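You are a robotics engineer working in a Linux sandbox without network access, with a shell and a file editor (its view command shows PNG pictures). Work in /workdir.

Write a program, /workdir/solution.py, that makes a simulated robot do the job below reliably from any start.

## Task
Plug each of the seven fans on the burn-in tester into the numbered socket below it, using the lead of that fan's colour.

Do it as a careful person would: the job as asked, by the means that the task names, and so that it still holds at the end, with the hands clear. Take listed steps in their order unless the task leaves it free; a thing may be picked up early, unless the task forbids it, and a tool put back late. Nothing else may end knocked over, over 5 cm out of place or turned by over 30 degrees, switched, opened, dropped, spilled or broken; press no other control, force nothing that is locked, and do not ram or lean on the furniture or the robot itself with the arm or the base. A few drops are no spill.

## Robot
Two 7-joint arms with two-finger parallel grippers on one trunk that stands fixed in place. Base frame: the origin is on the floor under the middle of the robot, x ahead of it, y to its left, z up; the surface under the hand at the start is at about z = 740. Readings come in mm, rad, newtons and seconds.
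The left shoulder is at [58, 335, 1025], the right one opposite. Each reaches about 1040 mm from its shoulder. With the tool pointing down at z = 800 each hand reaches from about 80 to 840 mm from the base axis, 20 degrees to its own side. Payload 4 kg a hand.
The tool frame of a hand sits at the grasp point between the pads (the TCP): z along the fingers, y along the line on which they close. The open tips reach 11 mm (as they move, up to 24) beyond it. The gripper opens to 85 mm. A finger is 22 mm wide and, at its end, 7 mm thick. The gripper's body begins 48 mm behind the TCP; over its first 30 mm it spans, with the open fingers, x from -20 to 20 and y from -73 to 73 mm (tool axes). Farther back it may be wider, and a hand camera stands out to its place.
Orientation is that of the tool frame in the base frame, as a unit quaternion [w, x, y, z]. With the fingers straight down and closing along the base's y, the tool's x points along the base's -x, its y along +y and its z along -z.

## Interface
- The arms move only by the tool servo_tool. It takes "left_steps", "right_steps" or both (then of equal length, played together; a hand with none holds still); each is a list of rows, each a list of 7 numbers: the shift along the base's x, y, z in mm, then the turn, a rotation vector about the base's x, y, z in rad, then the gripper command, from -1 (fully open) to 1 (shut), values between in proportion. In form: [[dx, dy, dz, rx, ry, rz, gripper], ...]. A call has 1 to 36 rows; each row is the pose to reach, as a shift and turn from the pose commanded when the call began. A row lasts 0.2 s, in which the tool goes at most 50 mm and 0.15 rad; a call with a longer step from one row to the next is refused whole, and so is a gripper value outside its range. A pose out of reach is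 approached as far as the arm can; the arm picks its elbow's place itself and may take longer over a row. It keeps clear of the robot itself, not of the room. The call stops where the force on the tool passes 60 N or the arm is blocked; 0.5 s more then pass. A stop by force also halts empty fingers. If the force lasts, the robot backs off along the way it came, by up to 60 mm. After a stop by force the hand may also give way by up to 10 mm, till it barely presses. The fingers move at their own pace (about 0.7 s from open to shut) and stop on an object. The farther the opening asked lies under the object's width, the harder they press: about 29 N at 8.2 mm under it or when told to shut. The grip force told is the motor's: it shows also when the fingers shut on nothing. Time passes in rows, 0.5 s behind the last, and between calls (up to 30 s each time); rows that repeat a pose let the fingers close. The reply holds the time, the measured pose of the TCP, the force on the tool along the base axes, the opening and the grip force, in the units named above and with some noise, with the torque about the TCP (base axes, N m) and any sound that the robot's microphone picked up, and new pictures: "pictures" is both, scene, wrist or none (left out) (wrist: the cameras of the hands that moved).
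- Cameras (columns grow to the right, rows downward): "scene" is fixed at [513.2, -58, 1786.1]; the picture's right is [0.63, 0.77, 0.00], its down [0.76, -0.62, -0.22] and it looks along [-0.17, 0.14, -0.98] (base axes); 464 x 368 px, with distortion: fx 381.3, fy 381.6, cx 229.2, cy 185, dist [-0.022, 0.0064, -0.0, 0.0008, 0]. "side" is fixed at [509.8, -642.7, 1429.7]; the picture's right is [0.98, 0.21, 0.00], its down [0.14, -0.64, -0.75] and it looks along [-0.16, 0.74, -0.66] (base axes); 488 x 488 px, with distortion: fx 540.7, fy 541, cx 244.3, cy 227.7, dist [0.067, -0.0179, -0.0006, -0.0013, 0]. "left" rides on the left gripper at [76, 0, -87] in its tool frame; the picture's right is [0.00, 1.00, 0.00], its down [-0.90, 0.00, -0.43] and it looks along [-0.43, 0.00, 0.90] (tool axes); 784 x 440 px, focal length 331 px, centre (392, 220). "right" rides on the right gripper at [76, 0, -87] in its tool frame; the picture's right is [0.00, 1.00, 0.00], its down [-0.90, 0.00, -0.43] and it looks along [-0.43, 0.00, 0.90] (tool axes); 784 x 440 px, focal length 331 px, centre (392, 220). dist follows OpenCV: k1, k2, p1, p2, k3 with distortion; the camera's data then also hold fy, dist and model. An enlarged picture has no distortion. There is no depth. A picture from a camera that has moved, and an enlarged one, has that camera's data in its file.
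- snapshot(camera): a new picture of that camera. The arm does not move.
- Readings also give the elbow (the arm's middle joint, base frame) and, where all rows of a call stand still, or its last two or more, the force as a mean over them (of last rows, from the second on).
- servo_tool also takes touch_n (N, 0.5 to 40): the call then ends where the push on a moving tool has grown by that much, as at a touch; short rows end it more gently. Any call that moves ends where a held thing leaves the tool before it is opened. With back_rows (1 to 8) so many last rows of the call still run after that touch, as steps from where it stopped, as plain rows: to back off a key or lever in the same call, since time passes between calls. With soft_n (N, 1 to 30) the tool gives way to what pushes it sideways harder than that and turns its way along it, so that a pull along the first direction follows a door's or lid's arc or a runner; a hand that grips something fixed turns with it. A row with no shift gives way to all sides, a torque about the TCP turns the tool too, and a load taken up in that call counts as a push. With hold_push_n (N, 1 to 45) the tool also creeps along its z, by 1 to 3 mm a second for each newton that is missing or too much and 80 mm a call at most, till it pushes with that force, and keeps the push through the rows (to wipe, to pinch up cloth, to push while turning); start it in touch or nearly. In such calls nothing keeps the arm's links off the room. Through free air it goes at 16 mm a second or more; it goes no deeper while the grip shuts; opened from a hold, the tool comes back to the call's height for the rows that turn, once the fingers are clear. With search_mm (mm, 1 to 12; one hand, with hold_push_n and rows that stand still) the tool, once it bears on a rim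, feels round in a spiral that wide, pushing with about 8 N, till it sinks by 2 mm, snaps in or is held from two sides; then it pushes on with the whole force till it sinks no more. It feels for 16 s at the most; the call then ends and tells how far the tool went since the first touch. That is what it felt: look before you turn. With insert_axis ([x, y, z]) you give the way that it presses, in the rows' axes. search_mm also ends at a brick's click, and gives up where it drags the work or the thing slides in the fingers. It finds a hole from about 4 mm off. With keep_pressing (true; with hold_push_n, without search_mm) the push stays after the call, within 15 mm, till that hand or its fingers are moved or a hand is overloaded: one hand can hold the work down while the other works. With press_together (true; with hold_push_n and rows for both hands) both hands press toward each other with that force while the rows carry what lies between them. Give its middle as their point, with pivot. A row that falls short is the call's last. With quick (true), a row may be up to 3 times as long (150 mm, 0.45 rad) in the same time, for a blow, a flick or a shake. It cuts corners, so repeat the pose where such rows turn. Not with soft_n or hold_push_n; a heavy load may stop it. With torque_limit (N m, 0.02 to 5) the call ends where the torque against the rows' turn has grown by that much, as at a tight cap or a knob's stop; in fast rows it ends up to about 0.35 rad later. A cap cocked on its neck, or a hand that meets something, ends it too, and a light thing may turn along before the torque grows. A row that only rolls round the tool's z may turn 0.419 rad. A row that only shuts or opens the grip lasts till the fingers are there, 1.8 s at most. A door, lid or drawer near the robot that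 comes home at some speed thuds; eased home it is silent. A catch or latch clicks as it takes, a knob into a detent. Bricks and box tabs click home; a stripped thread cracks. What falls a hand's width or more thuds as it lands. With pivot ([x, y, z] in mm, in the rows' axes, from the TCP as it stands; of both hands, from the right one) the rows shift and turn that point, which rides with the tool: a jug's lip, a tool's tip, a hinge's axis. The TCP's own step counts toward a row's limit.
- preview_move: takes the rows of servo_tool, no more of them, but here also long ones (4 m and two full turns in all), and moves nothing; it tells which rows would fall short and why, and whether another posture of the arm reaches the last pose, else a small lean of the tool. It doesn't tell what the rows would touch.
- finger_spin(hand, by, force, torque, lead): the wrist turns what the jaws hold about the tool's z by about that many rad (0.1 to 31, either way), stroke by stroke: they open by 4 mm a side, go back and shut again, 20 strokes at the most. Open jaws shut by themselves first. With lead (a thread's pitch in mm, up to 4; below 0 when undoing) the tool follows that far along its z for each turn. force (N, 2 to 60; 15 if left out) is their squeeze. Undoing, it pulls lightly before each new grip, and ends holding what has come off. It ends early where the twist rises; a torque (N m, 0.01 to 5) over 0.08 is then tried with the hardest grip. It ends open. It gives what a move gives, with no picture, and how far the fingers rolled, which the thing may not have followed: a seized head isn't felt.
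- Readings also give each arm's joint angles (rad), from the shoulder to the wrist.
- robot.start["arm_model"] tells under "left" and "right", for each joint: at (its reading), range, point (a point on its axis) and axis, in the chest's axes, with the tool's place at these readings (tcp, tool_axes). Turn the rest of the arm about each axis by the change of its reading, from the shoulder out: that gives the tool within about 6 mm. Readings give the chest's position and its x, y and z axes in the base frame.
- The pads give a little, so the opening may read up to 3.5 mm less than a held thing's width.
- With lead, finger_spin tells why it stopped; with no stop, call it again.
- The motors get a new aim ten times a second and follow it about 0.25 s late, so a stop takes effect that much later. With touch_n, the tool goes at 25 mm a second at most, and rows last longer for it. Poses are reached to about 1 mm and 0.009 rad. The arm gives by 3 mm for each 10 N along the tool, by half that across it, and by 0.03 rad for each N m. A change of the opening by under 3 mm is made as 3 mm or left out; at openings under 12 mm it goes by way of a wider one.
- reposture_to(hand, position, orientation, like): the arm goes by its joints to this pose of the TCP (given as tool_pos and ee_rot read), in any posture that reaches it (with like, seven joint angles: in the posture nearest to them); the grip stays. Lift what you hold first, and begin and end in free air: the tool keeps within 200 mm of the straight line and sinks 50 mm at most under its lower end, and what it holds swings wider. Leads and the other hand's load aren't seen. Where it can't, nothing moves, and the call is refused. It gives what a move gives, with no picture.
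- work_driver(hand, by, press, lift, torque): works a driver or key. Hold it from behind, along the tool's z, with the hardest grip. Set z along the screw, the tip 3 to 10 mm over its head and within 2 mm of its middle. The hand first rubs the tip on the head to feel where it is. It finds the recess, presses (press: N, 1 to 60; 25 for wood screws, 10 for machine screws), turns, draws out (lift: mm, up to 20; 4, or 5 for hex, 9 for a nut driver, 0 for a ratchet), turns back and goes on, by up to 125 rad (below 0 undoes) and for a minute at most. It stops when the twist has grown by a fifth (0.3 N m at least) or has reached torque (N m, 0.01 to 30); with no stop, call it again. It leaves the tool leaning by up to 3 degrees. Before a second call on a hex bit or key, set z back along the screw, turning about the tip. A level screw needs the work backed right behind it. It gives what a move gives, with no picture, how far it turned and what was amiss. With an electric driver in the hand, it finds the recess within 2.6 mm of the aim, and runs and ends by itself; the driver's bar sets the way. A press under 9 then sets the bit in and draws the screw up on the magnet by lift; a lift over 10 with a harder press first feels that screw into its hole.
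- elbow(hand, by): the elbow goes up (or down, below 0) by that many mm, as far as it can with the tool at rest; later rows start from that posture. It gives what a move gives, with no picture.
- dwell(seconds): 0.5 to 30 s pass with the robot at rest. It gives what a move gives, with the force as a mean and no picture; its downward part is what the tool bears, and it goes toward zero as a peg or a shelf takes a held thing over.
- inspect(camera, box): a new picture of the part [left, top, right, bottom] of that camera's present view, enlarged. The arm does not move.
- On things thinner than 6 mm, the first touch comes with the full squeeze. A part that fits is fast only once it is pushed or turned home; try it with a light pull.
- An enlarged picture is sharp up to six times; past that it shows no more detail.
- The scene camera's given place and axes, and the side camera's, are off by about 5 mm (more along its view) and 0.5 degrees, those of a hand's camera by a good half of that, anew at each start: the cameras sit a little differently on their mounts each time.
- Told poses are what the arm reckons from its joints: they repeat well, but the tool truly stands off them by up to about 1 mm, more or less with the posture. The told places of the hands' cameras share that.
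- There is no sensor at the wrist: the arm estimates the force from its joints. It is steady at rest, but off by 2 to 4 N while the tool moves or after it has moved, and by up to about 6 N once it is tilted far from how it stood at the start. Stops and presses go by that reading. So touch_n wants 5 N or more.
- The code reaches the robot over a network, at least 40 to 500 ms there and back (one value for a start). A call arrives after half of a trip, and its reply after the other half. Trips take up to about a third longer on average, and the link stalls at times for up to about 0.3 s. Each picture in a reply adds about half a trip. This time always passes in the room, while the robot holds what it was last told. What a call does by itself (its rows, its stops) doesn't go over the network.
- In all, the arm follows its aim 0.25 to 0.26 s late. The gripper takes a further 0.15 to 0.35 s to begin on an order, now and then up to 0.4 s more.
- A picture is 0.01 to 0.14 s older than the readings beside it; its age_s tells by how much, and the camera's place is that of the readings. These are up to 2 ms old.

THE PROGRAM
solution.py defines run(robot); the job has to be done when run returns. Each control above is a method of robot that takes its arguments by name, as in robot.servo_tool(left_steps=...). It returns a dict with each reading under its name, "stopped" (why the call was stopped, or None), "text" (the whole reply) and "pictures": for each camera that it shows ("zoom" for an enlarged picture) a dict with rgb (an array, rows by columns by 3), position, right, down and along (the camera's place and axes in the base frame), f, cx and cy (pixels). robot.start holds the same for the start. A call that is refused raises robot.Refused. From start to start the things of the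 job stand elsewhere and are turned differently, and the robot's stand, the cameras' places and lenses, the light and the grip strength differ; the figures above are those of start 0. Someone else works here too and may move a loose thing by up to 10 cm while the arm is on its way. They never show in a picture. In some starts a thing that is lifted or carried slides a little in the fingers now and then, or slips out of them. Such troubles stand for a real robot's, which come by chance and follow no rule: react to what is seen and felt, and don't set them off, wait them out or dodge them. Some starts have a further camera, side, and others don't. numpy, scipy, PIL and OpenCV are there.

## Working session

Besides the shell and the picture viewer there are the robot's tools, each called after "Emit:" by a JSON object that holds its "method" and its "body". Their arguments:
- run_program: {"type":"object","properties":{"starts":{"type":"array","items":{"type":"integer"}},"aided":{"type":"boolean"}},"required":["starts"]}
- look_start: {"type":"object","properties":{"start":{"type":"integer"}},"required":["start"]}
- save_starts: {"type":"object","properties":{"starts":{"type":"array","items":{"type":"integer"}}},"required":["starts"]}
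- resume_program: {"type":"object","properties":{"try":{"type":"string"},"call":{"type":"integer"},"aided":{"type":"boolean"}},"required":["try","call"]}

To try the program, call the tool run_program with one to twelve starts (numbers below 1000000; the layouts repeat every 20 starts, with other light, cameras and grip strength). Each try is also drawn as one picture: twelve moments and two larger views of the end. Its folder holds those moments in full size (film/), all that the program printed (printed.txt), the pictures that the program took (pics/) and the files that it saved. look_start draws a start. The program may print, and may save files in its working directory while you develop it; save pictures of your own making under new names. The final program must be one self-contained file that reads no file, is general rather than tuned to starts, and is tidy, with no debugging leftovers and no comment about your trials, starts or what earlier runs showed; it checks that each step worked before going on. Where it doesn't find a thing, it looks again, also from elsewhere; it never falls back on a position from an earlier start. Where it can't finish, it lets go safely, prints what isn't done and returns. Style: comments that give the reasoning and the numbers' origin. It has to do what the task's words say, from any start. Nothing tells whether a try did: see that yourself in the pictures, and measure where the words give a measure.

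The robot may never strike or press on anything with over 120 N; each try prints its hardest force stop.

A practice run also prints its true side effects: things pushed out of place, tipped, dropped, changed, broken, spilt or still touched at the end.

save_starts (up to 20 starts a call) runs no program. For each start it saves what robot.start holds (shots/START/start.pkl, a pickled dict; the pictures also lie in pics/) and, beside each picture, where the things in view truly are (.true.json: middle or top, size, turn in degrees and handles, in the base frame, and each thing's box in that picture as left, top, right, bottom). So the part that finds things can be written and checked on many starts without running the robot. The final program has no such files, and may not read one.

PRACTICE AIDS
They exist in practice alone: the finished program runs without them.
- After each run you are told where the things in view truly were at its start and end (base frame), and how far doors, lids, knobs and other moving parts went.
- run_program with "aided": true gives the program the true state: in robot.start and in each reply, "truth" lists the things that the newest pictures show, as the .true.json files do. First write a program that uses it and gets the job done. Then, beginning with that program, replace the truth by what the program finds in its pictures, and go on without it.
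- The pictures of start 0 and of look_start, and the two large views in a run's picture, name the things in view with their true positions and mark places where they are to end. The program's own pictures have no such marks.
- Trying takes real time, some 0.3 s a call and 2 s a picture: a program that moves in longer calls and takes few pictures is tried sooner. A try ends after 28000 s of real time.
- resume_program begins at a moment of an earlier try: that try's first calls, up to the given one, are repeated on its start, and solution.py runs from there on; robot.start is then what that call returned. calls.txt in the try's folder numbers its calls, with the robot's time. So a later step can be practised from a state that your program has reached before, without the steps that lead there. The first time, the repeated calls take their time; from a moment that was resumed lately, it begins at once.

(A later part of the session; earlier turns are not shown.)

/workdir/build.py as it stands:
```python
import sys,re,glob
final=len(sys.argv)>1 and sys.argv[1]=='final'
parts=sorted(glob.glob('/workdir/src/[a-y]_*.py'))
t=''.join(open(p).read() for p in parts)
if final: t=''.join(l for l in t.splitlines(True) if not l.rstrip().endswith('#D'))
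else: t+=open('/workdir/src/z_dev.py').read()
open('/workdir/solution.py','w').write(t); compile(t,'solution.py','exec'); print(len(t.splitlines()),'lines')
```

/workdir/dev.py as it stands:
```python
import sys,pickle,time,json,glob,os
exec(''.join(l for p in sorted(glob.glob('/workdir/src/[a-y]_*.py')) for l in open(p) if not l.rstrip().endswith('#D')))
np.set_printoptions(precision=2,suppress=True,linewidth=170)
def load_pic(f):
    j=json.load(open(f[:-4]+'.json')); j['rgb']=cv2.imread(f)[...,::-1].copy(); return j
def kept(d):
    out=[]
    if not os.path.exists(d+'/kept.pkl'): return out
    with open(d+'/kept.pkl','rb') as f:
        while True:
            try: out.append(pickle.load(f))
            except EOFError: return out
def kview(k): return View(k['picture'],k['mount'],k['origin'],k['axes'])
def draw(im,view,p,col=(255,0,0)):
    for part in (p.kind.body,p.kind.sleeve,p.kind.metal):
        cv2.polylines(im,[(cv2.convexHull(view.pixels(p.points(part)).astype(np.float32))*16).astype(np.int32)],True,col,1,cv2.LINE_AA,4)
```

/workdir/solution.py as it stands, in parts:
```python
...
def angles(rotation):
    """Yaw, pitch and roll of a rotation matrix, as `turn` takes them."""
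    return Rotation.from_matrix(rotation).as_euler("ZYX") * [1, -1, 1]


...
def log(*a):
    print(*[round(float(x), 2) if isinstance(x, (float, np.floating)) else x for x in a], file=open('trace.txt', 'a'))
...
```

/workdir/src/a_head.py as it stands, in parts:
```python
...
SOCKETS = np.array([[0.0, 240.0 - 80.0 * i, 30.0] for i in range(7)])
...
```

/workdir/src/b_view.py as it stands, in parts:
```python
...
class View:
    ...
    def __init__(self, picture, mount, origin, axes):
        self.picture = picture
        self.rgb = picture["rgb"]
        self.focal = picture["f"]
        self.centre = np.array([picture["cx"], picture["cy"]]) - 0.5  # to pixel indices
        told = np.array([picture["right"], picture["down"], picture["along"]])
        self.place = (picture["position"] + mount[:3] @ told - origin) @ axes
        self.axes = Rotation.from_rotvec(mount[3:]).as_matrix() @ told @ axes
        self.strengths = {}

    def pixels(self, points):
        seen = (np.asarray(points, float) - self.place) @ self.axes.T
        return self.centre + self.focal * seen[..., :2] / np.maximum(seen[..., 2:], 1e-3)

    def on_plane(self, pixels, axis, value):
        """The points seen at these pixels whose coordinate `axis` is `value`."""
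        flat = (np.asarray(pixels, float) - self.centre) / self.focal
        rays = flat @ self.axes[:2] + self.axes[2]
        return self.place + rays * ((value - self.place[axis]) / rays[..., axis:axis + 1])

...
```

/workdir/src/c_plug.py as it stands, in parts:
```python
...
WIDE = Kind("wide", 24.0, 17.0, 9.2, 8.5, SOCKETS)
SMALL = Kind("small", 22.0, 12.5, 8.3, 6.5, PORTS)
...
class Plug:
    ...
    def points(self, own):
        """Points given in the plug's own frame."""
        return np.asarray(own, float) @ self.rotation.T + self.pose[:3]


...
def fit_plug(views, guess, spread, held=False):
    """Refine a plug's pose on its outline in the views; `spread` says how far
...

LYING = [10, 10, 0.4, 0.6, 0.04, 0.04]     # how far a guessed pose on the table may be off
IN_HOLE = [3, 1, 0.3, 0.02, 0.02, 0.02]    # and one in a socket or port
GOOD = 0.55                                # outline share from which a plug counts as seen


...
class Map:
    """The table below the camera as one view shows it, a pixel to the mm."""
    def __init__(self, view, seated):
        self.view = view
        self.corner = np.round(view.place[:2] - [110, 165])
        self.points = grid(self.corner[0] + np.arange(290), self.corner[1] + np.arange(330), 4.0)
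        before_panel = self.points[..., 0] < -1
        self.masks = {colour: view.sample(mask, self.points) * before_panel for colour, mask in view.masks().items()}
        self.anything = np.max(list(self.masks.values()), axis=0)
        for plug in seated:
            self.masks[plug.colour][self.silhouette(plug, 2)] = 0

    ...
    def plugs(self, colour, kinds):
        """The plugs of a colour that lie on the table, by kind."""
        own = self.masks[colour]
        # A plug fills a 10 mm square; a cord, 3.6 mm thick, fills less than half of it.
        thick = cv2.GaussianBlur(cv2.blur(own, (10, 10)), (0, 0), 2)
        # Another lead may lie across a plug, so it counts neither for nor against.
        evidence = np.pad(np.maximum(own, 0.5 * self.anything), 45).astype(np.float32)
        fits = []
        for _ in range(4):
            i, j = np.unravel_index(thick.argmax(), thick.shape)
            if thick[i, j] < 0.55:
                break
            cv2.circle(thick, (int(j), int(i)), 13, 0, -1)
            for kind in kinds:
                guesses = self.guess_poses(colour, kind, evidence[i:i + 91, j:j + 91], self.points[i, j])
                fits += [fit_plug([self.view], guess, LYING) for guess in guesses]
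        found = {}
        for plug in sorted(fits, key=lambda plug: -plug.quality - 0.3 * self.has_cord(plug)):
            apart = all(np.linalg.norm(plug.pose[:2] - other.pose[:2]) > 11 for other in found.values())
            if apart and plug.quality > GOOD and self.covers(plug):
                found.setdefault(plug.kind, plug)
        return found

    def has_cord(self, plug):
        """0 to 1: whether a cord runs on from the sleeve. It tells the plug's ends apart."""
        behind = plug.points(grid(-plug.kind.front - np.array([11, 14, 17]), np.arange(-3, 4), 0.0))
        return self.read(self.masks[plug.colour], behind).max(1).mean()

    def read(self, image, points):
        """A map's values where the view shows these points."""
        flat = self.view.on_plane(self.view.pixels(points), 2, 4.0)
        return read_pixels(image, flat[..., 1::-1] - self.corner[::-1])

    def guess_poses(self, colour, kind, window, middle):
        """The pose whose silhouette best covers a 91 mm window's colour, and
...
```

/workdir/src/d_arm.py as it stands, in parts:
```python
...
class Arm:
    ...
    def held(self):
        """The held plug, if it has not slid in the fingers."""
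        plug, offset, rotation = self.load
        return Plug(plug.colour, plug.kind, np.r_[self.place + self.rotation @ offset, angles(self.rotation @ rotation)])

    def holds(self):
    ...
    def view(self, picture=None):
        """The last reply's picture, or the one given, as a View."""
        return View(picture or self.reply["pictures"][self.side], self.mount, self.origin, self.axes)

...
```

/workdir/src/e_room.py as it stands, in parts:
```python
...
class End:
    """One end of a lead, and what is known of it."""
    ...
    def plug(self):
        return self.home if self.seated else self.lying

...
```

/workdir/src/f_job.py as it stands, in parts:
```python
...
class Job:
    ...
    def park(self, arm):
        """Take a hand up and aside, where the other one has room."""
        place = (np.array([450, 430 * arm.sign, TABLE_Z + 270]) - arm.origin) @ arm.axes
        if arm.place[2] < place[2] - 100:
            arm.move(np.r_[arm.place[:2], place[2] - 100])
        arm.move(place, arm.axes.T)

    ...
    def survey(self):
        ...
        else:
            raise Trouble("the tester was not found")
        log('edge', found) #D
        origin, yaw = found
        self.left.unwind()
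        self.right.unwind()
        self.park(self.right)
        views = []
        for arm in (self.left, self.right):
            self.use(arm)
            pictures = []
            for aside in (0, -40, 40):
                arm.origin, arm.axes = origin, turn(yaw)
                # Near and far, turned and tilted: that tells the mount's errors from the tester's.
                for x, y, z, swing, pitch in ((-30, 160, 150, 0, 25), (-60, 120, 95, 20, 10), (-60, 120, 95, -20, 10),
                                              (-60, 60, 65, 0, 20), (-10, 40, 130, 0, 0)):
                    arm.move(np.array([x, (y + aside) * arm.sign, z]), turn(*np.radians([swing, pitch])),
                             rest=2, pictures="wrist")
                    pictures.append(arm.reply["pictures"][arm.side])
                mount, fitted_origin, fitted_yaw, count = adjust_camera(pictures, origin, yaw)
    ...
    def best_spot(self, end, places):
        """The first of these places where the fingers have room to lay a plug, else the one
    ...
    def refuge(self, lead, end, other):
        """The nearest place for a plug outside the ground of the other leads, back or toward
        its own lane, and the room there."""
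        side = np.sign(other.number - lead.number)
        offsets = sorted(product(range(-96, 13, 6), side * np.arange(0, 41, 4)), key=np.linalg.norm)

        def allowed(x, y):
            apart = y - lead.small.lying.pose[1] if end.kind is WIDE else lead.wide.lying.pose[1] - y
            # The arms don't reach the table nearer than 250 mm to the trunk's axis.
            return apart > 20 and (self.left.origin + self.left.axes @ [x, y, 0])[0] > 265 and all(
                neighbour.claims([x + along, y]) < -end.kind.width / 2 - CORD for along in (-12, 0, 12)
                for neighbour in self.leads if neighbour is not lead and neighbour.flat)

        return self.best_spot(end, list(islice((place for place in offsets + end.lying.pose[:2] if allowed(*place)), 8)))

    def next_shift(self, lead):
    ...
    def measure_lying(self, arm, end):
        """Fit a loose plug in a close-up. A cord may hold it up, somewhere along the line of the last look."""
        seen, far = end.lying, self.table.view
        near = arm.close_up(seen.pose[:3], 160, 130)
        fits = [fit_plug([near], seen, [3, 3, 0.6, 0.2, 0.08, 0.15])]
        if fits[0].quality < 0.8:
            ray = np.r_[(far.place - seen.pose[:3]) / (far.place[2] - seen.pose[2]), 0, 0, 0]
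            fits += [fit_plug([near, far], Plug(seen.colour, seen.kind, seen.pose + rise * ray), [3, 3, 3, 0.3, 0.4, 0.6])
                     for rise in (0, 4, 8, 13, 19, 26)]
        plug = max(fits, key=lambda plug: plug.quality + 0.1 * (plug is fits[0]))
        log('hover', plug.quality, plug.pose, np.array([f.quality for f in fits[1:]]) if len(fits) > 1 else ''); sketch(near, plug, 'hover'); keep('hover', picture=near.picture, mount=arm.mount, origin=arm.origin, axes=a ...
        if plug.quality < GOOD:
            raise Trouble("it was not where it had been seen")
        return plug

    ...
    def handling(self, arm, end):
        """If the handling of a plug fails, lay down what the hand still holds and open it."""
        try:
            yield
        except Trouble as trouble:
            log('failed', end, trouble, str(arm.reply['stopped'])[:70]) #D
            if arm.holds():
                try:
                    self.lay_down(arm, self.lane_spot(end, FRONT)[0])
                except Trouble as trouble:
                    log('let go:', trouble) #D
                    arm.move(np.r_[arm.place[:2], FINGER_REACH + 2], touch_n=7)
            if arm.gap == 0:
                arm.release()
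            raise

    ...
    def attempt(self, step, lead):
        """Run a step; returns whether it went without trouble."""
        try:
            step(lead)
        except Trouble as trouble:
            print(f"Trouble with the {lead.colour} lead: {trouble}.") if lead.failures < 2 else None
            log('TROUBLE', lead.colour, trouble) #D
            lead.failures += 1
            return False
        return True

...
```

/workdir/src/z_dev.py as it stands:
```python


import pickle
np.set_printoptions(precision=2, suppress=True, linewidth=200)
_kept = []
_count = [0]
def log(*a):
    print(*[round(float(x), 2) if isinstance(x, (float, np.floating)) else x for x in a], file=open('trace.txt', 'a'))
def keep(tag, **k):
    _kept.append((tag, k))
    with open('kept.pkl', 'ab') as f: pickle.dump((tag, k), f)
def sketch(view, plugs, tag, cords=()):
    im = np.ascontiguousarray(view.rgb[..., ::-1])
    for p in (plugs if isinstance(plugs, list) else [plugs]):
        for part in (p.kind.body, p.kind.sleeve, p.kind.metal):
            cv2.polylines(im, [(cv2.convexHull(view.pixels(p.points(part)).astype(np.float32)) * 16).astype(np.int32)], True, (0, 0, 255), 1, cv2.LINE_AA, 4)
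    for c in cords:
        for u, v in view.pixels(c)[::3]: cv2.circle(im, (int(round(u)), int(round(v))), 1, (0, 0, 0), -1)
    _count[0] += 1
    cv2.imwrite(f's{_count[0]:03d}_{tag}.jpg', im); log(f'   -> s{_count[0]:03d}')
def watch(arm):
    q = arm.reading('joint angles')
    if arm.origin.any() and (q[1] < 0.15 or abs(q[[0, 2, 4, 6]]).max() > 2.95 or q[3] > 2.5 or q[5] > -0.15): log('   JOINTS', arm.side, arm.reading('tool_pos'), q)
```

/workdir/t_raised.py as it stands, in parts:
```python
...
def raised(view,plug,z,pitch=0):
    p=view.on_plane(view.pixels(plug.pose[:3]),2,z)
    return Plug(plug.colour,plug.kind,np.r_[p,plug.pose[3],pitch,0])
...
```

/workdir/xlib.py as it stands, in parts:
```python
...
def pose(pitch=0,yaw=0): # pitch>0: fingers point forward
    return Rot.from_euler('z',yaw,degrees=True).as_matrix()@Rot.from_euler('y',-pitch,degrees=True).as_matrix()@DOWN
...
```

```bash
cd /workdir && cp -r src src_023 && python - <<'E'
import re
p='src/c_plug.py'; t=open(p).read()
t=t.replace('''LYING = [10, 10, 0.4, 0.6, 0.04, 0.04]     # how far a guessed pose on the table may be off
IN_HOLE = [3, 1, 0.3, 0.02, 0.02, 0.02]    # and one in a socket or port
GOOD = 0.55                                # outline share from which a plug counts as seen
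''','''def raised(view, plug, height):
    """The plug at another height, where this view shows it in the same place."""
    place = view.on_plane(view.pixels(plug.pose[:3]), 2, height)
    return Plug(plug.colour, plug.kind, np.r_[place, plug.pose[3:]])


LYING = [10, 10, 0.4, 0.6, 0.04, 0.04]      # how far a guessed pose on the table may be off,
PROPPED = [10, 10, 5, 0.6, 0.04, 0.04]      # one on top of a seated plug,
IN_HOLE = [3, 1, 0.3, 0.02, 0.02, 0.02]     # and one in a socket or port
GOOD = 0.55                                 # outline share from which a plug counts as seen
SURE = 0.85                                 # and from which no other pose need be tried
''')
t=t.replace('''                guesses = self.guess_poses(colour, kind, evidence[i:i + 91, j:j + 91], self.points[i, j])
                fits += [fit_plug([self.view], guess, LYING) for guess in guesses]
''','''                guesses = self.guess_poses(colour, kind, evidence[i:i + 91, j:j + 91], self.points[i, j])
                fits += map(self.fit, guesses)
''')
t=t.replace('''    def has_cord(self, plug):''','''    def fit(self, guess):
        """Refine a guess. A dropped plug may rest on a seated one, where it looks larger."""
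        flat = fit_plug([self.view], guess, LYING)
        if flat.quality > SURE or not self.seated:
            return flat
        propped = fit_plug([self.view], raised(self.view, guess, SOCKETS[0, 2]), PROPPED)
        return propped if propped.quality > SURE else flat

    def has_cord(self, plug):''')
t=t.replace('''        self.view = view
        self.corner''','''        self.view, self.seated = view, seated
        self.corner''')
open(p,'w').write(t)
p='src/f_job.py'; t=open(p).read()
t=t.replace('''        if fits[0].quality < 0.8:
            ray = np.r_[(far.place - seen.pose[:3]) / (far.place[2] - seen.pose[2]), 0, 0, 0]
            fits += [fit_plug([near, far], Plug(seen.colour, seen.kind, seen.pose + rise * ray), [3, 3, 3, 0.3, 0.4, 0.6])
                     for rise in (0, 4, 8, 13, 19, 26)]
''','''        if fits[0].quality < SURE:
            fits += [fit_plug([near, far], raised(far, seen, height), [3, 3, 3, 0.3, 0.4, 0.6])
                     for height in (4, 8, 12, 17, 23, 30, 37)]
''')
open(p,'w').write(t)
E
cat > t_raised2.py <<'E'
exec(open('/workdir/dev.py').read())
from multiprocessing import Pool
COL='pink blue yellow green purple white orange'.split()
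def one(d):
    out=[];N=0
    for n,k in enumerate([k for t,k in kept(d) if t=='over']):
        if not k['seated']: continue
        v=kview(k); homes={(c,kd.name):End(i,c,kd).home for i,c in enumerate(COL) for kd in (WIDE,SMALL)}
        m=Map(v,[homes[s] for s in k['seated']])
        for c in COL:
            kinds=[kd for kd in (WIDE,SMALL) if (c,kd.name) not in k['seated']]
            f=m.plugs(c,kinds) if kinds else {}
            for p in f.values():
                N+=1
                if p.pose[2]>7: out.append((d,n,c,p.kind.name,p.pose.round(1),round(p.quality,2)))
    return out,N
R=Pool(8).map(one,sorted(glob.glob('runs/02[23]_*')))
print(sum(r[1] for r in R))
for r in R:
    for x in r[0]: print(*x)
E
time python t_raised2.py
```

```text
586
runs/022_start13 27 white small [ -36.6 -194.1   16.9   -0.    -0.    -0. ] 0.88
runs/022_start13 28 white small [ -35.8 -194.9   16.4   -0.    -0.    -0. ] 0.9
runs/022_start5 24 pink small [-59.1 193.6  22.3   0.1  -0.   -0. ] 0.88
runs/023_start18 32 green small [-36.3 -64.4  32.   -0.4  -0.   -0. ] 0.99
runs/023_start18 33 green small [-36.  -64.2  32.6  -0.4   0.    0. ] 0.89
runs/023_start18 35 green small [-33.5 -63.   28.5  -0.2   0.    0. ] 0.92
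runs/023_start18 37 green small [-36.4 -64.7  32.5  -0.5  -0.   -0. ] 0.93
runs/023_start18 38 green small [-36.  -64.2  31.3  -0.4   0.    0. ] 0.92
runs/023_start18 39 green small [-34.  -63.3  29.3  -0.3   0.   -0. ] 0.99
runs/023_start18 40 green small [-36.3 -64.6  32.4  -0.4   0.   -0. ] 0.95
runs/023_start18 41 green small [-34.2 -64.1  29.1  -0.3   0.   -0. ] 0.96
runs/023_start18 42 green small [-36.  -64.6  31.6  -0.4   0.   -0. ] 0.96
runs/023_start18 43 green small [-34.8 -64.1  29.   -0.4   0.   -0. ] 0.96
runs/023_start18 48 green small [-35.9 -64.6  31.7  -0.4   0.   -0. ] 0.97
runs/023_start18 48 white small [ -39.4 -199.6   14.9   -0.2   -0.    -0. ] 0.88
runs/023_start18 53 green small [-35.2 -66.5  28.8  -0.5   0.   -0. ] 0.97
runs/023_start18 54 green small [-35.8 -64.8  31.3  -0.4   0.   -0. ] 0.95
runs/023_start18 55 green small [-34.3 -64.1  28.6  -0.4   0.   -0. ] 0.97
real	0m46.055s
user	1m24.790s
sys	0m2.198s
```

```bash
cd /workdir && grep -A14 CHECK runs/023_start3/trace.txt | sed 's/  */ /g'; grep -B3 -A3 'rest True' runs/023_start3/trace.txt | head -8 | sed 's/  */ /g'; python - <<'E'
import cv2,glob
a=cv2.imread(glob.glob('/workdir/runs/023_start3/s065*')[0]); cv2.imwrite('/workdir/v/a.png',cv2.resize(a,(400,400)))
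E
```

```text
CHECK the wide plug of the yellow lead True 1.0 3.15
 -> s065
grip 0 [-2. -0. 18.97] [ 0.05 -0. 0. ] 26.0 True 3.93 22.58
shut 17.2 [ 0.55 -0.12 0.78] [ 1.1 -0.8 0.4]
 push 1.15 [0.1 0. 0. ] [-1.2 -0.4 2.2] None
 push 4.15 [0.2 0. 0.1] [-6.4 0.3 4.1] None
 push 7.15 [ 1.3 -0.1 0.5] [-10.3 0.5 4.8] None
 push 10.15 [ 1.7 -0.2 0.6] [-13.3 1. 5.7] None
 push 13.15 [ 2. -0.2 0.7] [-18.4 2.1 7.3] None
 push 16.15 [ 2.4 -0.1 0.8] [-23.6 2.9 9.1] None
 push 19.15 [ 3.1 -0.1 0.3] [-26.7 3.29 9.8 ] None
 push 22.15 [ 5.4 0.2 -1. ] [-29.4 4.69 10.1 ] None
rest False [ 1.34 -0.82 -1.4 0.05 0.01 0. ] [-2.2 -1.5 0. ]
failed the wide plug of the yellow lead it did not snap in None
lay [-54. 80.] 0.0
 push 12.25 [6.2 0.19 1.1 ] [-9.2 1.02 6.4 ] None
 push 15.25 [7.3 0.29 0.8 ] [-13.4 0.13 7.8 ] None
 push 18.25 [11.2 0.28 0.8 ] [-10.6 1.02 7.6 ] snap
rest True [-0.24 0.48 0.71 0. -0. -0. ] [1.1 2.2 2.2]
look right -90 -179.27 puW(-44,-1,14,q1.00) puS(-33,-0,13,q1.00) whW(-78,-3,5,q1.00) whS(-51,4,9,q1.00) orS(-34,-1,-10,q1.00)
 -> s028
===== the wide plug of the white lead right 260.3
--
```

View /workdir/v/a.png

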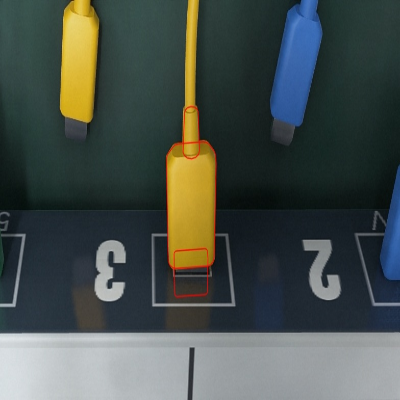

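```bash
cd /workdir && python - <<'E'
p='src/f_job.py'; t=open(p).read()
t=t.replace('''            print(f"Trouble with the {lead.colour} lead: {trouble}.") if lead.failures < 2 else None
''','''            print(f"Trouble with the {lead.colour} lead: {trouble}.")
''')
t=t.replace('''        for arm in (self.left, self.right):
            if arm is self.busy:
                self.park(arm)
''','''        if self.busy:
            self.park(self.busy)
''')
t=t.replace('''                except Trouble as trouble:
                    log('let go:', trouble) #D
''','''                except Trouble:
                    log('let go') #D
''')
t=t.replace('''        except Trouble as trouble:
            log('failed', end, trouble, str(arm.reply['stopped'])[:70]) #D
''','''        except Trouble:
            log('failed', end, str(arm.reply['stopped'])[:70]) #D
''')
open(p,'w').write(t)
E
python build.py final; awk 'length>120{print FILENAME":"FNR": "length}' solution.py; python -m pyflakes solution.py 2>&1 | head; python -m pycodestyle --max-line-length=120 solution.py 2>&1 | head
```

```text
1217 lines
solution.py:612: 121
solution.py:950: 121
python3.13: No module named pyflakes
python3.13: No module named pycodestyle
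```

```bash
cd /workdir && python - <<'E'
p='src/d_arm.py'; t=open(p).read()
t=t.replace('''        return Plug(plug.colour, plug.kind, np.r_[self.place + self.rotation @ offset, angles(self.rotation @ rotation)])
''','''        pose = np.r_[self.place + self.rotation @ offset, angles(self.rotation @ rotation)]
        return Plug(plug.colour, plug.kind, pose)
''')
open(p,'w').write(t)
p='src/f_job.py'; t=open(p).read()
t=t.replace('''        return self.best_spot(end, list(islice((place for place in offsets + end.lying.pose[:2] if allowed(*place)), 8)))
''','''        places = (place for place in offsets + end.lying.pose[:2] if allowed(*place))
        return self.best_spot(end, islice(places, 8))
''')
open(p,'w').write(t)
E
python build.py final; awk 'length>120{print FILENAME":"FNR": "length}' solution.py
python - <<'E'
import ast,re,collections
src=open('/workdir/solution.py').read(); tree=ast.parse(src)
names=collections.Counter(re.findall(r'[A-Za-z_]\w*',src))
defs=set()
for n in ast.walk(tree):
    if isinstance(n,(ast.FunctionDef,ast.ClassDef)): defs.add(n.name)
    if isinstance(n,ast.Name) and isinstance(n.ctx,ast.Store): defs.add(n.id)
    if isinstance(n,ast.Attribute) and isinstance(n.ctx,ast.Store): defs.add(n.attr)
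    if isinstance(n,ast.alias): defs.add(n.asname or n.name)
print([d for d in defs if names[d]<2])
print([d for d in ('log','keep','sketch','watch') if re.search(r'\b'+d+r'\(',src)])
for w in ('picture','Refused'): pass
print(re.findall(r'self\.picture\b|view\.picture',src))
E
python build.py
```

```text
1219 lines
['__str__']
['log']
['self.picture']
1266 lines
```

```bash
cd /workdir && sed -i 's/        self.picture = picture$/        self.picture = picture #D/' src/b_view.py && python build.py
```

```text
1266 lines
```

Emit:
{"method": "run_program", "body": {"starts": [20,22,23,27,28,30,31,32,35,36,38,39]}}

```text
start 20: the program ran to its end; ended at 747 s after 444 calls; force stops 0; side effects: none; picture: runs/024_start20/film.png
truly, at the start (base frame, mm): test lead middle [360.0, 316.0, 742.0]; wide plug middle [433.0, 345.0, 744.0], turned -83.0 degrees; small plug middle [438.0, 306.0, 744.0], turned -83.0 degrees; test lead middle [369.0, 179.0, 742.0]; wide plug middle [439.0, 215.0, 744.0], turned -78.0 degrees; small plug middle [447.0, 176.0, 744.0], turned -78.0 degrees; test lead middle [358.0, 111.0, 742.0]; wide plug middle [436.0, 128.0, 744.0], turned -92.0 degrees; small plug middle [434.0, 88.0, 744.0], turned -92.0 degrees; test lead middle [342.0, 19.0, 742.0]; wide plug middle [416.0, 48.0, 744.0], turned -84.0 degrees; small plug middle [420.0, 8.0, 744.0], turned -84.0 degrees; test lead middle [316.0, -73.0, 742.0]; wide plug middle [386.0, -36.0, 744.0], turned -77.0 degrees; small plug middle [395.0, -75.0, 744.0], turned -77.0 degrees; test lead middle [340.0, -140.0, 742.0]
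truly, at the end (base frame, mm): test lead middle [430.0, 252.0, 797.0]; wide plug middle [474.0, 290.0, 770.0], turned -90.0 degrees; small plug middle [524.0, 250.0, 822.0], turned -90.0 degrees; test lead middle [430.0, 172.0, 797.0]; wide plug middle [474.0, 210.0, 770.0], turned -90.0 degrees; small plug middle [524.0, 170.0, 822.0], turned -90.0 degrees; test lead middle [429.0, 92.0, 797.0]; wide plug middle [474.0, 130.0, 770.0], turned -90.0 degrees; small plug middle [524.0, 90.0, 822.0], turned -90.0 degrees; test lead middle [430.0, 12.0, 796.0]; wide plug middle [474.0, 50.0, 770.0], turned -90.0 degrees; small plug middle [524.0, 10.0, 821.0], turned -90.0 degrees; test lead middle [429.0, -67.0, 797.0]; wide plug middle [474.0, -30.0, 770.0], turned -90.0 degrees; small plug middle [524.0, -70.0, 822.0], turned -90.0 degrees; test lead middle [430.0, -148.0, 797.0]
All seven fans are plugged in.

start 22: the program ran to its end; ended at 809 s after 502 calls; force stops 0; side effects: none; picture: runs/024_start22/film.png
truly, at the start (base frame, mm): test lead middle [493.0, 320.0, 742.0]; wide plug middle [572.0, 328.0, 744.0], turned -100.0 degrees; small plug middle [565.0, 288.0, 744.0], turned -100.0 degrees; test lead middle [497.0, 199.0, 742.0]; wide plug middle [574.0, 216.0, 744.0], turned -92.0 degrees; small plug middle [573.0, 176.0, 744.0], turned -92.0 degrees; test lead middle [527.0, 120.0, 742.0]; wide plug middle [603.0, 144.0, 744.0], turned -87.0 degrees; small plug middle [605.0, 104.0, 744.0], turned -87.0 degrees; test lead middle [511.0, 66.0, 742.0]; wide plug middle [590.0, 66.0, 744.0], turned -105.0 degrees; small plug middle [580.0, 28.0, 744.0], turned -105.0 degrees; test lead middle [450.0, -63.0, 742.0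]; wide plug middle [525.0, -38.0, 744.0], turned -86.0 degrees; small plug middle [527.0, -78.0, 744.0], turned -86.0 degrees; test lead middle [511.0, -108.0, 742.0]
truly, at the end (base frame, mm): test lead middle [580.0, 252.0, 798.0]; wide plug middle [624.0, 290.0, 770.0], turned -90.0 degrees; small plug middle [674.0, 250.0, 822.0], turned -90.0 degrees; test lead middle [580.0, 172.0, 798.0]; wide plug middle [624.0, 210.0, 770.0], turned -90.0 degrees; small plug middle [674.0, 170.0, 822.0], turned -90.0 degrees; test lead middle [579.0, 93.0, 797.0]; wide plug middle [624.0, 130.0, 770.0], turned -90.0 degrees; small plug middle [674.0, 90.0, 822.0], turned -90.0 degrees; test lead middle [580.0, 13.0, 798.0]; wide plug middle [624.0, 50.0, 770.0], turned -90.0 degrees; small plug middle [674.0, 10.0, 822.0], turned -90.0 degrees; test lead middle [579.0, -67.0, 798.0]; wide plug middle [624.0, -30.0, 770.0], turned -90.0 degrees; small plug middle [674.0, -70.0, 822.0], turned -90.0 degrees; test lead middle [581.0, -151.0, 799.0]
All seven fans are plugged in.

start 23: the program ran to its end; ended at 693 s after 438 calls; force stops 0; side effects: none; picture: runs/024_start23/film.png
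truly, at the start (base frame, mm): test lead middle [391.0, 302.0, 742.0]; wide plug middle [468.0, 288.0, 744.0], turned -115.0 degrees; small plug middle [451.0, 252.0, 744.0], turned -115.0 degrees; test lead middle [417.0, 191.0, 742.0]; wide plug middle [495.0, 203.0, 744.0], turned -97.0 degrees; small plug middle [491.0, 163.0, 744.0], turned -97.0 degrees; test lead middle [436.0, 108.0, 742.0]; wide plug middle [513.0, 127.0, 744.0], turned -91.0 degrees; small plug middle [512.0, 87.0, 744.0], turned -91.0 degrees; test lead middle [426.0, 23.0, 742.0]; wide plug middle [502.0, 43.0, 744.0], turned -90.0 degrees; small plug middle [502.0, 3.0, 744.0], turned -90.0 degrees; test lead middle [473.0, -69.0, 742.0]; wide plug middle [542.0, -32.0, 744.0], turned -77.0 degrees; small plug middle [551.0, -71.0, 744.0], turned -77.0 degrees; test lead middle [434.0, -142.0, 742.0]
truly, at the end (base frame, mm): test lead middle [530.0, 252.0, 798.0]; wide plug middle [574.0, 290.0, 770.0], turned -90.0 degrees; small plug middle [624.0, 250.0, 822.0], turned -90.0 degrees; test lead middle [530.0, 172.0, 797.0]; wide plug middle [574.0, 210.0, 770.0], turned -90.0 degrees; small plug middle [624.0, 170.0, 822.0], turned -90.0 degrees; test lead middle [530.0, 92.0, 796.0]; wide plug middle [574.0, 130.0, 770.0], turned -90.0 degrees; small plug middle [624.0, 90.0, 822.0], turned -90.0 degrees; test lead middle [530.0, 13.0, 797.0]; wide plug middle [574.0, 50.0, 770.0], turned -90.0 degrees; small plug middle [624.0, 10.0, 822.0], turned -90.0 degrees; test lead middle [529.0, -67.0, 797.0]; wide plug middle [574.0, -30.0, 770.0], turned -90.0 degrees; small plug middle [624.0, -70.0, 822.0], turned -90.0 degrees; test lead middle [530.0, -148.0, 797.0]
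All seven fans are plugged in.

start 27: the program ran to its end; ended at 733 s after 461 calls; force stops 0; side effects: none; picture: runs/024_start27/film.png
truly, at the start (base frame, mm): test lead middle [393.0, 230.0, 742.0]; wide plug middle [443.0, 292.0, 744.0], turned -53.0 degrees; small plug middle [466.0, 260.0, 744.0], turned -54.0 degrees; test lead middle [375.0, 189.0, 744.0]; wide plug middle [450.0, 211.0, 745.0], turned -89.0 degrees; small plug middle [452.0, 170.0, 744.0], turned -90.0 degrees; test lead middle [396.0, 126.0, 742.0]; wide plug middle [475.0, 133.0, 744.0], turned -100.0 degrees; small plug middle [468.0, 93.0, 744.0], turned -100.0 degrees; test lead middle [374.0, 46.0, 742.0]; wide plug middle [453.0, 45.0, 744.0], turned -106.0 degrees; small plug middle [441.0, 7.0, 744.0], turned -106.0 degrees; test lead middle [372.0, -46.0, 742.0]; wide plug middle [450.0, -37.0, 744.0], turned -98.0 degrees; small plug middle [445.0, -76.0, 744.0], turned -98.0 degrees; test lead middle [351.0, -119.0, 742.0]
truly, at the end (base frame, mm): test lead middle [480.0, 252.0, 797.0]; wide plug middle [524.0, 290.0, 770.0], turned -90.0 degrees; small plug middle [574.0, 250.0, 822.0], turned -90.0 degrees; test lead middle [480.0, 172.0, 797.0]; wide plug middle [524.0, 210.0, 770.0], turned -90.0 degrees; small plug middle [574.0, 170.0, 822.0], turned -90.0 degrees; test lead middle [479.0, 92.0, 797.0]; wide plug middle [524.0, 130.0, 770.0], turned -90.0 degrees; small plug middle [574.0, 90.0, 822.0], turned -90.0 degrees; test lead middle [480.0, 13.0, 797.0]; wide plug middle [524.0, 50.0, 770.0], turned -90.0 degrees; small plug middle [574.0, 10.0, 822.0], turned -90.0 degrees; test lead middle [480.0, -67.0, 796.0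]; wide plug middle [524.0, -30.0, 770.0], turned -90.0 degrees; small plug middle [574.0, -70.0, 822.0], turned -90.0 degrees; test lead middle [480.0, -147.0, 798.0]
All seven fans are plugged in.

start 28: the program ran to its end; ended at 664 s after 439 calls; force stops 0; side effects: none; picture: runs/024_start28/film.png
truly, at the start (base frame, mm): test lead middle [402.0, 320.0, 742.0]; wide plug middle [469.0, 361.0, 744.0], turned -73.0 degrees; small plug middle [481.0, 323.0, 744.0], turned -73.0 degrees; test lead middle [365.0, 267.0, 742.0]; wide plug middle [444.0, 267.0, 744.0], turned -105.0 degrees; small plug middle [433.0, 229.0, 744.0], turned -105.0 degrees; test lead middle [420.0, 204.0, 742.0]; wide plug middle [499.0, 183.0, 744.0], turned -128.0 degrees; small plug middle [474.0, 152.0, 744.0], turned -128.0 degrees; test lead middle [359.0, 72.0, 742.0]; wide plug middle [430.0, 108.0, 744.0], turned -78.0 degrees; small plug middle [438.0, 69.0, 744.0], turned -78.0 degrees; test lead middle [412.0, -10.0, 742.0]; wide plug middle [482.0, 27.0, 744.0], turned -77.0 degrees; small plug middle [491.0, -12.0, 744.0], turned -77.0 degrees; test lead middle [414.0, -66.0, 742.0]
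truly, at the end (base frame, mm): test lead middle [480.0, 302.0, 798.0]; wide plug middle [524.0, 340.0, 770.0], turned -90.0 degrees; small plug middle [574.0, 300.0, 822.0], turned -90.0 degrees; test lead middle [480.0, 222.0, 798.0]; wide plug middle [524.0, 260.0, 770.0], turned -90.0 degrees; small plug middle [574.0, 220.0, 822.0], turned -90.0 degrees; test lead middle [484.0, 134.0, 798.0]; wide plug middle [524.0, 180.0, 770.0], turned -90.0 degrees; small plug middle [574.0, 140.0, 822.0], turned -90.0 degrees; test lead middle [480.0, 62.0, 797.0]; wide plug middle [524.0, 100.0, 770.0], turned -90.0 degrees; small plug middle [574.0, 60.0, 822.0], turned -90.0 degrees; test lead middle [479.0, -17.0, 797.0]; wide plug middle [524.0, 20.0, 770.0], turned -90.0 degrees; small plug middle [574.0, -20.0, 822.0], turned -90.0 degrees; test lead middle [480.0, -98.0, 797.0]
All seven fans are plugged in.

start 30: the program ran to its end; ended at 1363 s after 769 calls; force stops 0; side effects: none; picture: runs/024_start30/film.png
truly, at the start (base frame, mm): test lead middle [408.0, 381.0, 742.0]; wide plug middle [483.0, 403.0, 744.0], turned -89.0 degrees; small plug middle [484.0, 363.0, 744.0], turned -89.0 degrees; test lead middle [454.0, 258.0, 742.0]; wide plug middle [519.0, 304.0, 744.0], turned -70.0 degrees; small plug middle [532.0, 267.0, 744.0], turned -70.0 degrees; test lead middle [410.0, 192.0, 742.0]; wide plug middle [481.0, 227.0, 744.0], turned -79.0 degrees; small plug middle [488.0, 187.0, 744.0], turned -79.0 degrees; test lead middle [422.0, 115.0, 742.0]; wide plug middle [495.0, 145.0, 744.0], turned -83.0 degrees; small plug middle [500.0, 105.0, 744.0], turned -83.0 degrees; test lead middle [397.0, 42.0, 744.0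]; wide plug middle [473.0, 70.0, 744.0], turned -85.0 degrees; small plug middle [474.0, 30.0, 744.0], turned -84.0 degrees; test lead middle [395.0, -5.0, 743.0]
truly, at the end (base frame, mm): test lead middle [530.0, 352.0, 798.0]; wide plug middle [574.0, 390.0, 770.0], turned -90.0 degrees; small plug middle [624.0, 350.0, 822.0], turned -90.0 degrees; test lead middle [530.0, 272.0, 797.0]; wide plug middle [574.0, 310.0, 770.0], turned -90.0 degrees; small plug middle [624.0, 270.0, 822.0], turned -90.0 degrees; test lead middle [529.0, 192.0, 797.0]; wide plug middle [574.0, 230.0, 770.0], turned -90.0 degrees; small plug middle [624.0, 190.0, 822.0], turned -90.0 degrees; test lead middle [530.0, 112.0, 797.0]; wide plug middle [574.0, 150.0, 770.0], turned -90.0 degrees; small plug middle [624.0, 110.0, 822.0], turned -90.0 degrees; test lead middle [528.0, 42.0, 798.0]; wide plug middle [574.0, 70.0, 770.0], turned -90.0 degrees; small plug middle [624.0, 30.0, 822.0], turned -90.0 degrees; test lead middle [505.0, 6.0, 781.0]
Trouble with the white lead: it had slid in the fingers.
Trouble with the white lead: the fingers shut to 0.0 mm.
Trouble with the white lead: the fingers shut to 0.0 mm.
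Trouble with the white lead: the fingers shut to 8.7 mm.
Trouble with the white lead: the fingers shut to 0.0 mm.
Trouble with the white lead: the fingers shut to 0.0 mm.
Trouble with the white lead: the fingers shut to 0.0 mm.
Trouble with the white lead: the fingers shut to 14.8 mm.
Not plugged in: the small plug of the white lead.

start 31: the program ran to its end; ended at 780 s after 464 calls; force stops 0; side effects: none; picture: runs/024_start31/film.png
truly, at the start (base frame, mm): test lead middle [416.0, 398.0, 742.0]; wide plug middle [497.0, 412.0, 744.0], turned -92.0 degrees; small plug middle [485.0, 372.0, 744.0], turned -91.0 degrees; test lead middle [403.0, 334.0, 742.0]; wide plug middle [476.0, 308.0, 744.0], turned -122.0 degrees; small plug middle [458.0, 277.0, 744.0], turned -126.0 degrees; test lead middle [353.0, 160.0, 742.0]; wide plug middle [431.0, 178.0, 744.0], turned -92.0 degrees; small plug middle [429.0, 138.0, 744.0], turned -92.0 degrees; test lead middle [419.0, 97.0, 742.0]; wide plug middle [495.0, 119.0, 744.0], turned -89.0 degrees; small plug middle [495.0, 79.0, 744.0], turned -89.0 degrees; test lead middle [419.0, -7.0, 742.0]; wide plug middle [494.0, 19.0, 744.0], turned -86.0 degrees; small plug middle [496.0, -21.0, 744.0], turned -86.0 degrees; test lead middle [414.0, -76.0, 742.0]
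truly, at the end (base frame, mm): test lead middle [480.0, 302.0, 798.0]; wide plug middle [524.0, 340.0, 770.0], turned -90.0 degrees; small plug middle [574.0, 300.0, 822.0], turned -90.0 degrees; test lead middle [480.0, 222.0, 797.0]; wide plug middle [524.0, 260.0, 770.0], turned -90.0 degrees; small plug middle [574.0, 220.0, 822.0], turned -90.0 degrees; test lead middle [479.0, 142.0, 797.0]; wide plug middle [524.0, 180.0, 770.0], turned -90.0 degrees; small plug middle [574.0, 140.0, 822.0], turned -90.0 degrees; test lead middle [480.0, 62.0, 797.0]; wide plug middle [524.0, 100.0, 770.0], turned -90.0 degrees; small plug middle [574.0, 60.0, 822.0], turned -90.0 degrees; test lead middle [480.0, -18.0, 797.0]; wide plug middle [524.0, 20.0, 770.0], turned -90.0 degrees; small plug middle [574.0, -20.0, 822.0], turned -90.0 degrees; test lead middle [480.0, -98.0, 797.0]
All seven fans are plugged in.

start 32: the program ran to its end; ended at 774 s after 499 calls; force stops 0; side effects: none; picture: runs/024_start32/film.png
truly, at the start (base frame, mm): test lead middle [475.0, 382.0, 742.0]; wide plug middle [551.0, 405.0, 744.0], turned -88.0 degrees; small plug middle [552.0, 365.0, 744.0], turned -88.0 degrees; test lead middle [444.0, 281.0, 742.0]; wide plug middle [513.0, 319.0, 744.0], turned -76.0 degrees; small plug middle [523.0, 281.0, 744.0], turned -76.0 degrees; test lead middle [395.0, 173.0, 742.0]; wide plug middle [474.0, 169.0, 744.0], turned -107.0 degrees; small plug middle [462.0, 131.0, 744.0], turned -107.0 degrees; test lead middle [467.0, 102.0, 742.0]; wide plug middle [545.0, 124.0, 744.0], turned -97.0 degrees; small plug middle [540.0, 84.0, 744.0], turned -97.0 degrees; test lead middle [421.0, 0.0, 742.0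]; wide plug middle [498.0, 19.0, 744.0], turned -90.0 degrees; small plug middle [497.0, -21.0, 744.0], turned -90.0 degrees; test lead middle [403.0, -67.0, 742.0]
truly, at the end (base frame, mm): test lead middle [530.0, 302.0, 798.0]; wide plug middle [574.0, 340.0, 770.0], turned -90.0 degrees; small plug middle [624.0, 300.0, 822.0], turned -90.0 degrees; test lead middle [530.0, 222.0, 798.0]; wide plug middle [574.0, 260.0, 770.0], turned -90.0 degrees; small plug middle [624.0, 220.0, 822.0], turned -90.0 degrees; test lead middle [529.0, 142.0, 797.0]; wide plug middle [574.0, 180.0, 770.0], turned -90.0 degrees; small plug middle [624.0, 140.0, 822.0], turned -90.0 degrees; test lead middle [534.0, 54.0, 798.0]; wide plug middle [574.0, 100.0, 770.0], turned -90.0 degrees; small plug middle [624.0, 60.0, 822.0], turned -90.0 degrees; test lead middle [529.0, -17.0, 797.0]; wide plug middle [574.0, 20.0, 770.0], turned -90.0 degrees; small plug middle [624.0, -20.0, 822.0], turned -90.0 degrees; test lead middle [530.0, -97.0, 797.0]
All seven fans are plugged in.

start 35: the program ran to its end; ended at 1070 s after 645 calls; force stops 0; side effects: none; picture: runs/024_start35/film.png
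truly, at the start (base frame, mm): test lead middle [431.0, 300.0, 742.0]; wide plug middle [508.0, 281.0, 744.0], turned -119.0 degrees; small plug middle [488.0, 246.0, 744.0], turned -119.0 degrees; test lead middle [399.0, 156.0, 742.0]; wide plug middle [478.0, 164.0, 744.0], turned -99.0 degrees; small plug middle [471.0, 124.0, 744.0], turned -99.0 degrees; test lead middle [390.0, 33.0, 744.0]; wide plug middle [454.0, 82.0, 744.0], turned -66.0 degrees; small plug middle [466.0, 45.0, 744.0], turned -68.0 degrees; test lead middle [393.0, -19.0, 744.0]; wide plug middle [468.0, 0.0, 745.0], turned -90.0 degrees; small plug middle [470.0, -39.0, 744.0], turned -91.0 degrees; test lead middle [419.0, -82.0, 742.0]; wide plug middle [498.0, -86.0, 744.0], turned -107.0 degrees; small plug middle [486.0, -124.0, 744.0], turned -107.0 degrees; test lead middle [389.0, -190.0, 742.0]
truly, at the end (base frame, mm): test lead middle [480.0, 202.0, 798.0]; wide plug middle [524.0, 240.0, 770.0], turned -90.0 degrees; small plug middle [574.0, 200.0, 822.0], turned -90.0 degrees; test lead middle [480.0, 122.0, 797.0]; wide plug middle [524.0, 160.0, 770.0], turned -90.0 degrees; small plug middle [574.0, 120.0, 822.0], turned -90.0 degrees; test lead middle [477.0, 53.0, 801.0]; wide plug middle [524.0, 80.0, 770.0], turned -90.0 degrees; small plug middle [574.0, 40.0, 822.0], turned -90.0 degrees; test lead middle [458.0, 20.0, 784.0]; wide plug middle [524.0, 0.0, 770.0], turned -90.0 degrees; small plug middle [496.0, -24.0, 747.0], turned -112.0 degrees; test lead middle [480.0, -118.0, 796.0]; wide plug middle [524.0, -80.0, 770.0], turned -90.0 degrees; small plug middle [574.0, -120.0, 822.0], turned -90.0 degrees; test lead middle [480.0, -198.0, 798.0]
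Trouble with the green lead: the fingers shut to 0.0 mm.
Trouble with the green lead: it had slid in the fingers.
Trouble with the green lead: the fingers shut to 0.0 mm.
Trouble with the green lead: the fingers shut to 8.0 mm.
Trouble with the green lead: the fingers shut to 8.8 mm.
Trouble with the green lead: the fingers shut to 8.4 mm.
Trouble with the green lead: the fingers shut to 8.4 mm.
Trouble with the green lead: the fingers shut to 8.4 mm.
Not plugged in: the small plug of the green lead.

start 36: the program ran to its end; ended at 713 s after 414 calls; force stops 0; side effects: none; picture: runs/024_start36/film.png
truly, at the start (base frame, mm): test lead middle [325.0, 387.0, 742.0]; wide plug middle [394.0, 426.0, 744.0], turned -75.0 degrees; small plug middle [404.0, 388.0, 744.0], turned -75.0 degrees; test lead middle [278.0, 305.0, 742.0]; wide plug middle [356.0, 316.0, 744.0], turned -97.0 degrees; small plug middle [352.0, 277.0, 744.0], turned -97.0 degrees; test lead middle [316.0, 175.0, 742.0]; wide plug middle [369.0, 226.0, 744.0], turned -68.0 degrees; small plug middle [397.0, 195.0, 744.0], turned -64.0 degrees; test lead middle [314.0, 151.0, 745.0]; wide plug middle [395.0, 143.0, 745.0], turned -110.0 degrees; small plug middle [377.0, 107.0, 744.0], turned -109.0 degrees; test lead middle [309.0, 65.0, 742.0]; wide plug middle [388.0, 67.0, 744.0], turned -103.0 degrees; small plug middle [379.0, 28.0, 744.0], turned -103.0 degrees; test lead middle [301.0, -38.0, 742.0]
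truly, at the end (base frame, mm): test lead middle [380.0, 352.0, 797.0]; wide plug middle [424.0, 390.0, 770.0], turned -90.0 degrees; small plug middle [474.0, 350.0, 822.0], turned -90.0 degrees; test lead middle [380.0, 272.0, 797.0]; wide plug middle [424.0, 310.0, 770.0], turned -90.0 degrees; small plug middle [474.0, 270.0, 822.0], turned -90.0 degrees; test lead middle [379.0, 192.0, 797.0]; wide plug middle [424.0, 230.0, 770.0], turned -90.0 degrees; small plug middle [474.0, 190.0, 822.0], turned -90.0 degrees; test lead middle [380.0, 112.0, 798.0]; wide plug middle [424.0, 150.0, 770.0], turned -90.0 degrees; small plug middle [474.0, 110.0, 822.0], turned -90.0 degrees; test lead middle [379.0, 32.0, 797.0]; wide plug middle [424.0, 70.0, 770.0], turned -90.0 degrees; small plug middle [474.0, 30.0, 822.0], turned -90.0 degrees; test lead middle [380.0, -47.0, 797.0]
All seven fans are plugged in.

start 38: the program ran to its end; ended at 798 s after 438 calls; force stops 0; side effects: none; picture: runs/024_start38/film.png
truly, at the start (base frame, mm): test lead middle [447.0, 442.0, 742.0]; wide plug middle [526.0, 440.0, 744.0], turned -107.0 degrees; small plug middle [514.0, 402.0, 744.0], turned -107.0 degrees; test lead middle [478.0, 284.0, 742.0]; wide plug middle [553.0, 308.0, 744.0], turned -88.0 degrees; small plug middle [555.0, 268.0, 744.0], turned -88.0 degrees; test lead middle [413.0, 167.0, 742.0]; wide plug middle [467.0, 224.0, 744.0], turned -58.0 degrees; small plug middle [488.0, 190.0, 744.0], turned -58.0 degrees; test lead middle [460.0, 119.0, 742.0]; wide plug middle [533.0, 149.0, 744.0], turned -83.0 degrees; small plug middle [537.0, 110.0, 744.0], turned -83.0 degrees; test lead middle [453.0, 47.0, 742.0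]; wide plug middle [530.0, 64.0, 744.0], turned -93.0 degrees; small plug middle [528.0, 24.0, 744.0], turned -93.0 degrees; test lead middle [459.0, -37.0, 742.0]
truly, at the end (base frame, mm): test lead middle [530.0, 352.0, 798.0]; wide plug middle [574.0, 390.0, 770.0], turned -90.0 degrees; small plug middle [624.0, 350.0, 822.0], turned -90.0 degrees; test lead middle [530.0, 272.0, 797.0]; wide plug middle [574.0, 310.0, 770.0], turned -90.0 degrees; small plug middle [624.0, 270.0, 822.0], turned -90.0 degrees; test lead middle [529.0, 192.0, 797.0]; wide plug middle [574.0, 230.0, 770.0], turned -90.0 degrees; small plug middle [624.0, 190.0, 822.0], turned -90.0 degrees; test lead middle [530.0, 112.0, 797.0]; wide plug middle [574.0, 150.0, 770.0], turned -90.0 degrees; small plug middle [624.0, 110.0, 822.0], turned -90.0 degrees; test lead middle [529.0, 32.0, 797.0]; wide plug middle [574.0, 70.0, 770.0], turned -90.0 degrees; small plug middle [624.0, 30.0, 822.0], turned -90.0 degrees; test lead middle [530.0, -48.0, 797.0]
All seven fans are plugged in.

start 39: the program ran to its end; ended at 800 s after 509 calls; force stops 0; side effects: none; picture: runs/024_start39/film.png
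truly, at the start (base frame, mm): test lead middle [296.0, 262.0, 742.0]; wide plug middle [375.0, 256.0, 744.0], turned -110.0 degrees; small plug middle [361.0, 218.0, 744.0], turned -110.0 degrees; test lead middle [238.0, 144.0, 742.0]; wide plug middle [316.0, 155.0, 744.0], turned -97.0 degrees; small plug middle [311.0, 115.0, 744.0], turned -97.0 degrees; test lead middle [302.0, 99.0, 742.0]; wide plug middle [383.0, 97.0, 744.0], turned -127.0 degrees; small plug middle [359.0, 65.0, 744.0], turned -127.0 degrees; test lead middle [301.0, 6.0, 742.0]; wide plug middle [380.0, 9.0, 744.0], turned -103.0 degrees; small plug middle [370.0, -30.0, 744.0], turned -103.0 degrees; test lead middle [296.0, -114.0, 742.0]; wide plug middle [371.0, -87.0, 744.0], turned -85.0 degrees; small plug middle [374.0, -127.0, 744.0], turned -85.0 degrees; test lead middle [243.0, -164.0, 742.0]
truly, at the end (base frame, mm): test lead middle [380.0, 202.0, 797.0]; wide plug middle [424.0, 240.0, 770.0], turned -90.0 degrees; small plug middle [474.0, 200.0, 822.0], turned -90.0 degrees; test lead middle [380.0, 122.0, 797.0]; wide plug middle [424.0, 160.0, 770.0], turned -90.0 degrees; small plug middle [474.0, 120.0, 822.0], turned -90.0 degrees; test lead middle [394.0, 24.0, 794.0]; wide plug middle [424.0, 80.0, 769.0], turned -90.0 degrees; small plug middle [474.0, 40.0, 822.0], turned -90.0 degrees; test lead middle [380.0, -38.0, 797.0]; wide plug middle [424.0, 0.0, 770.0], turned -90.0 degrees; small plug middle [474.0, -40.0, 822.0], turned -90.0 degrees; test lead middle [379.0, -117.0, 797.0]; wide plug middle [424.0, -80.0, 770.0], turned -90.0 degrees; small plug middle [474.0, -120.0, 822.0], turned -90.0 degrees; test lead middle [380.0, -198.0, 798.0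]
All seven fans are plugged in.
```

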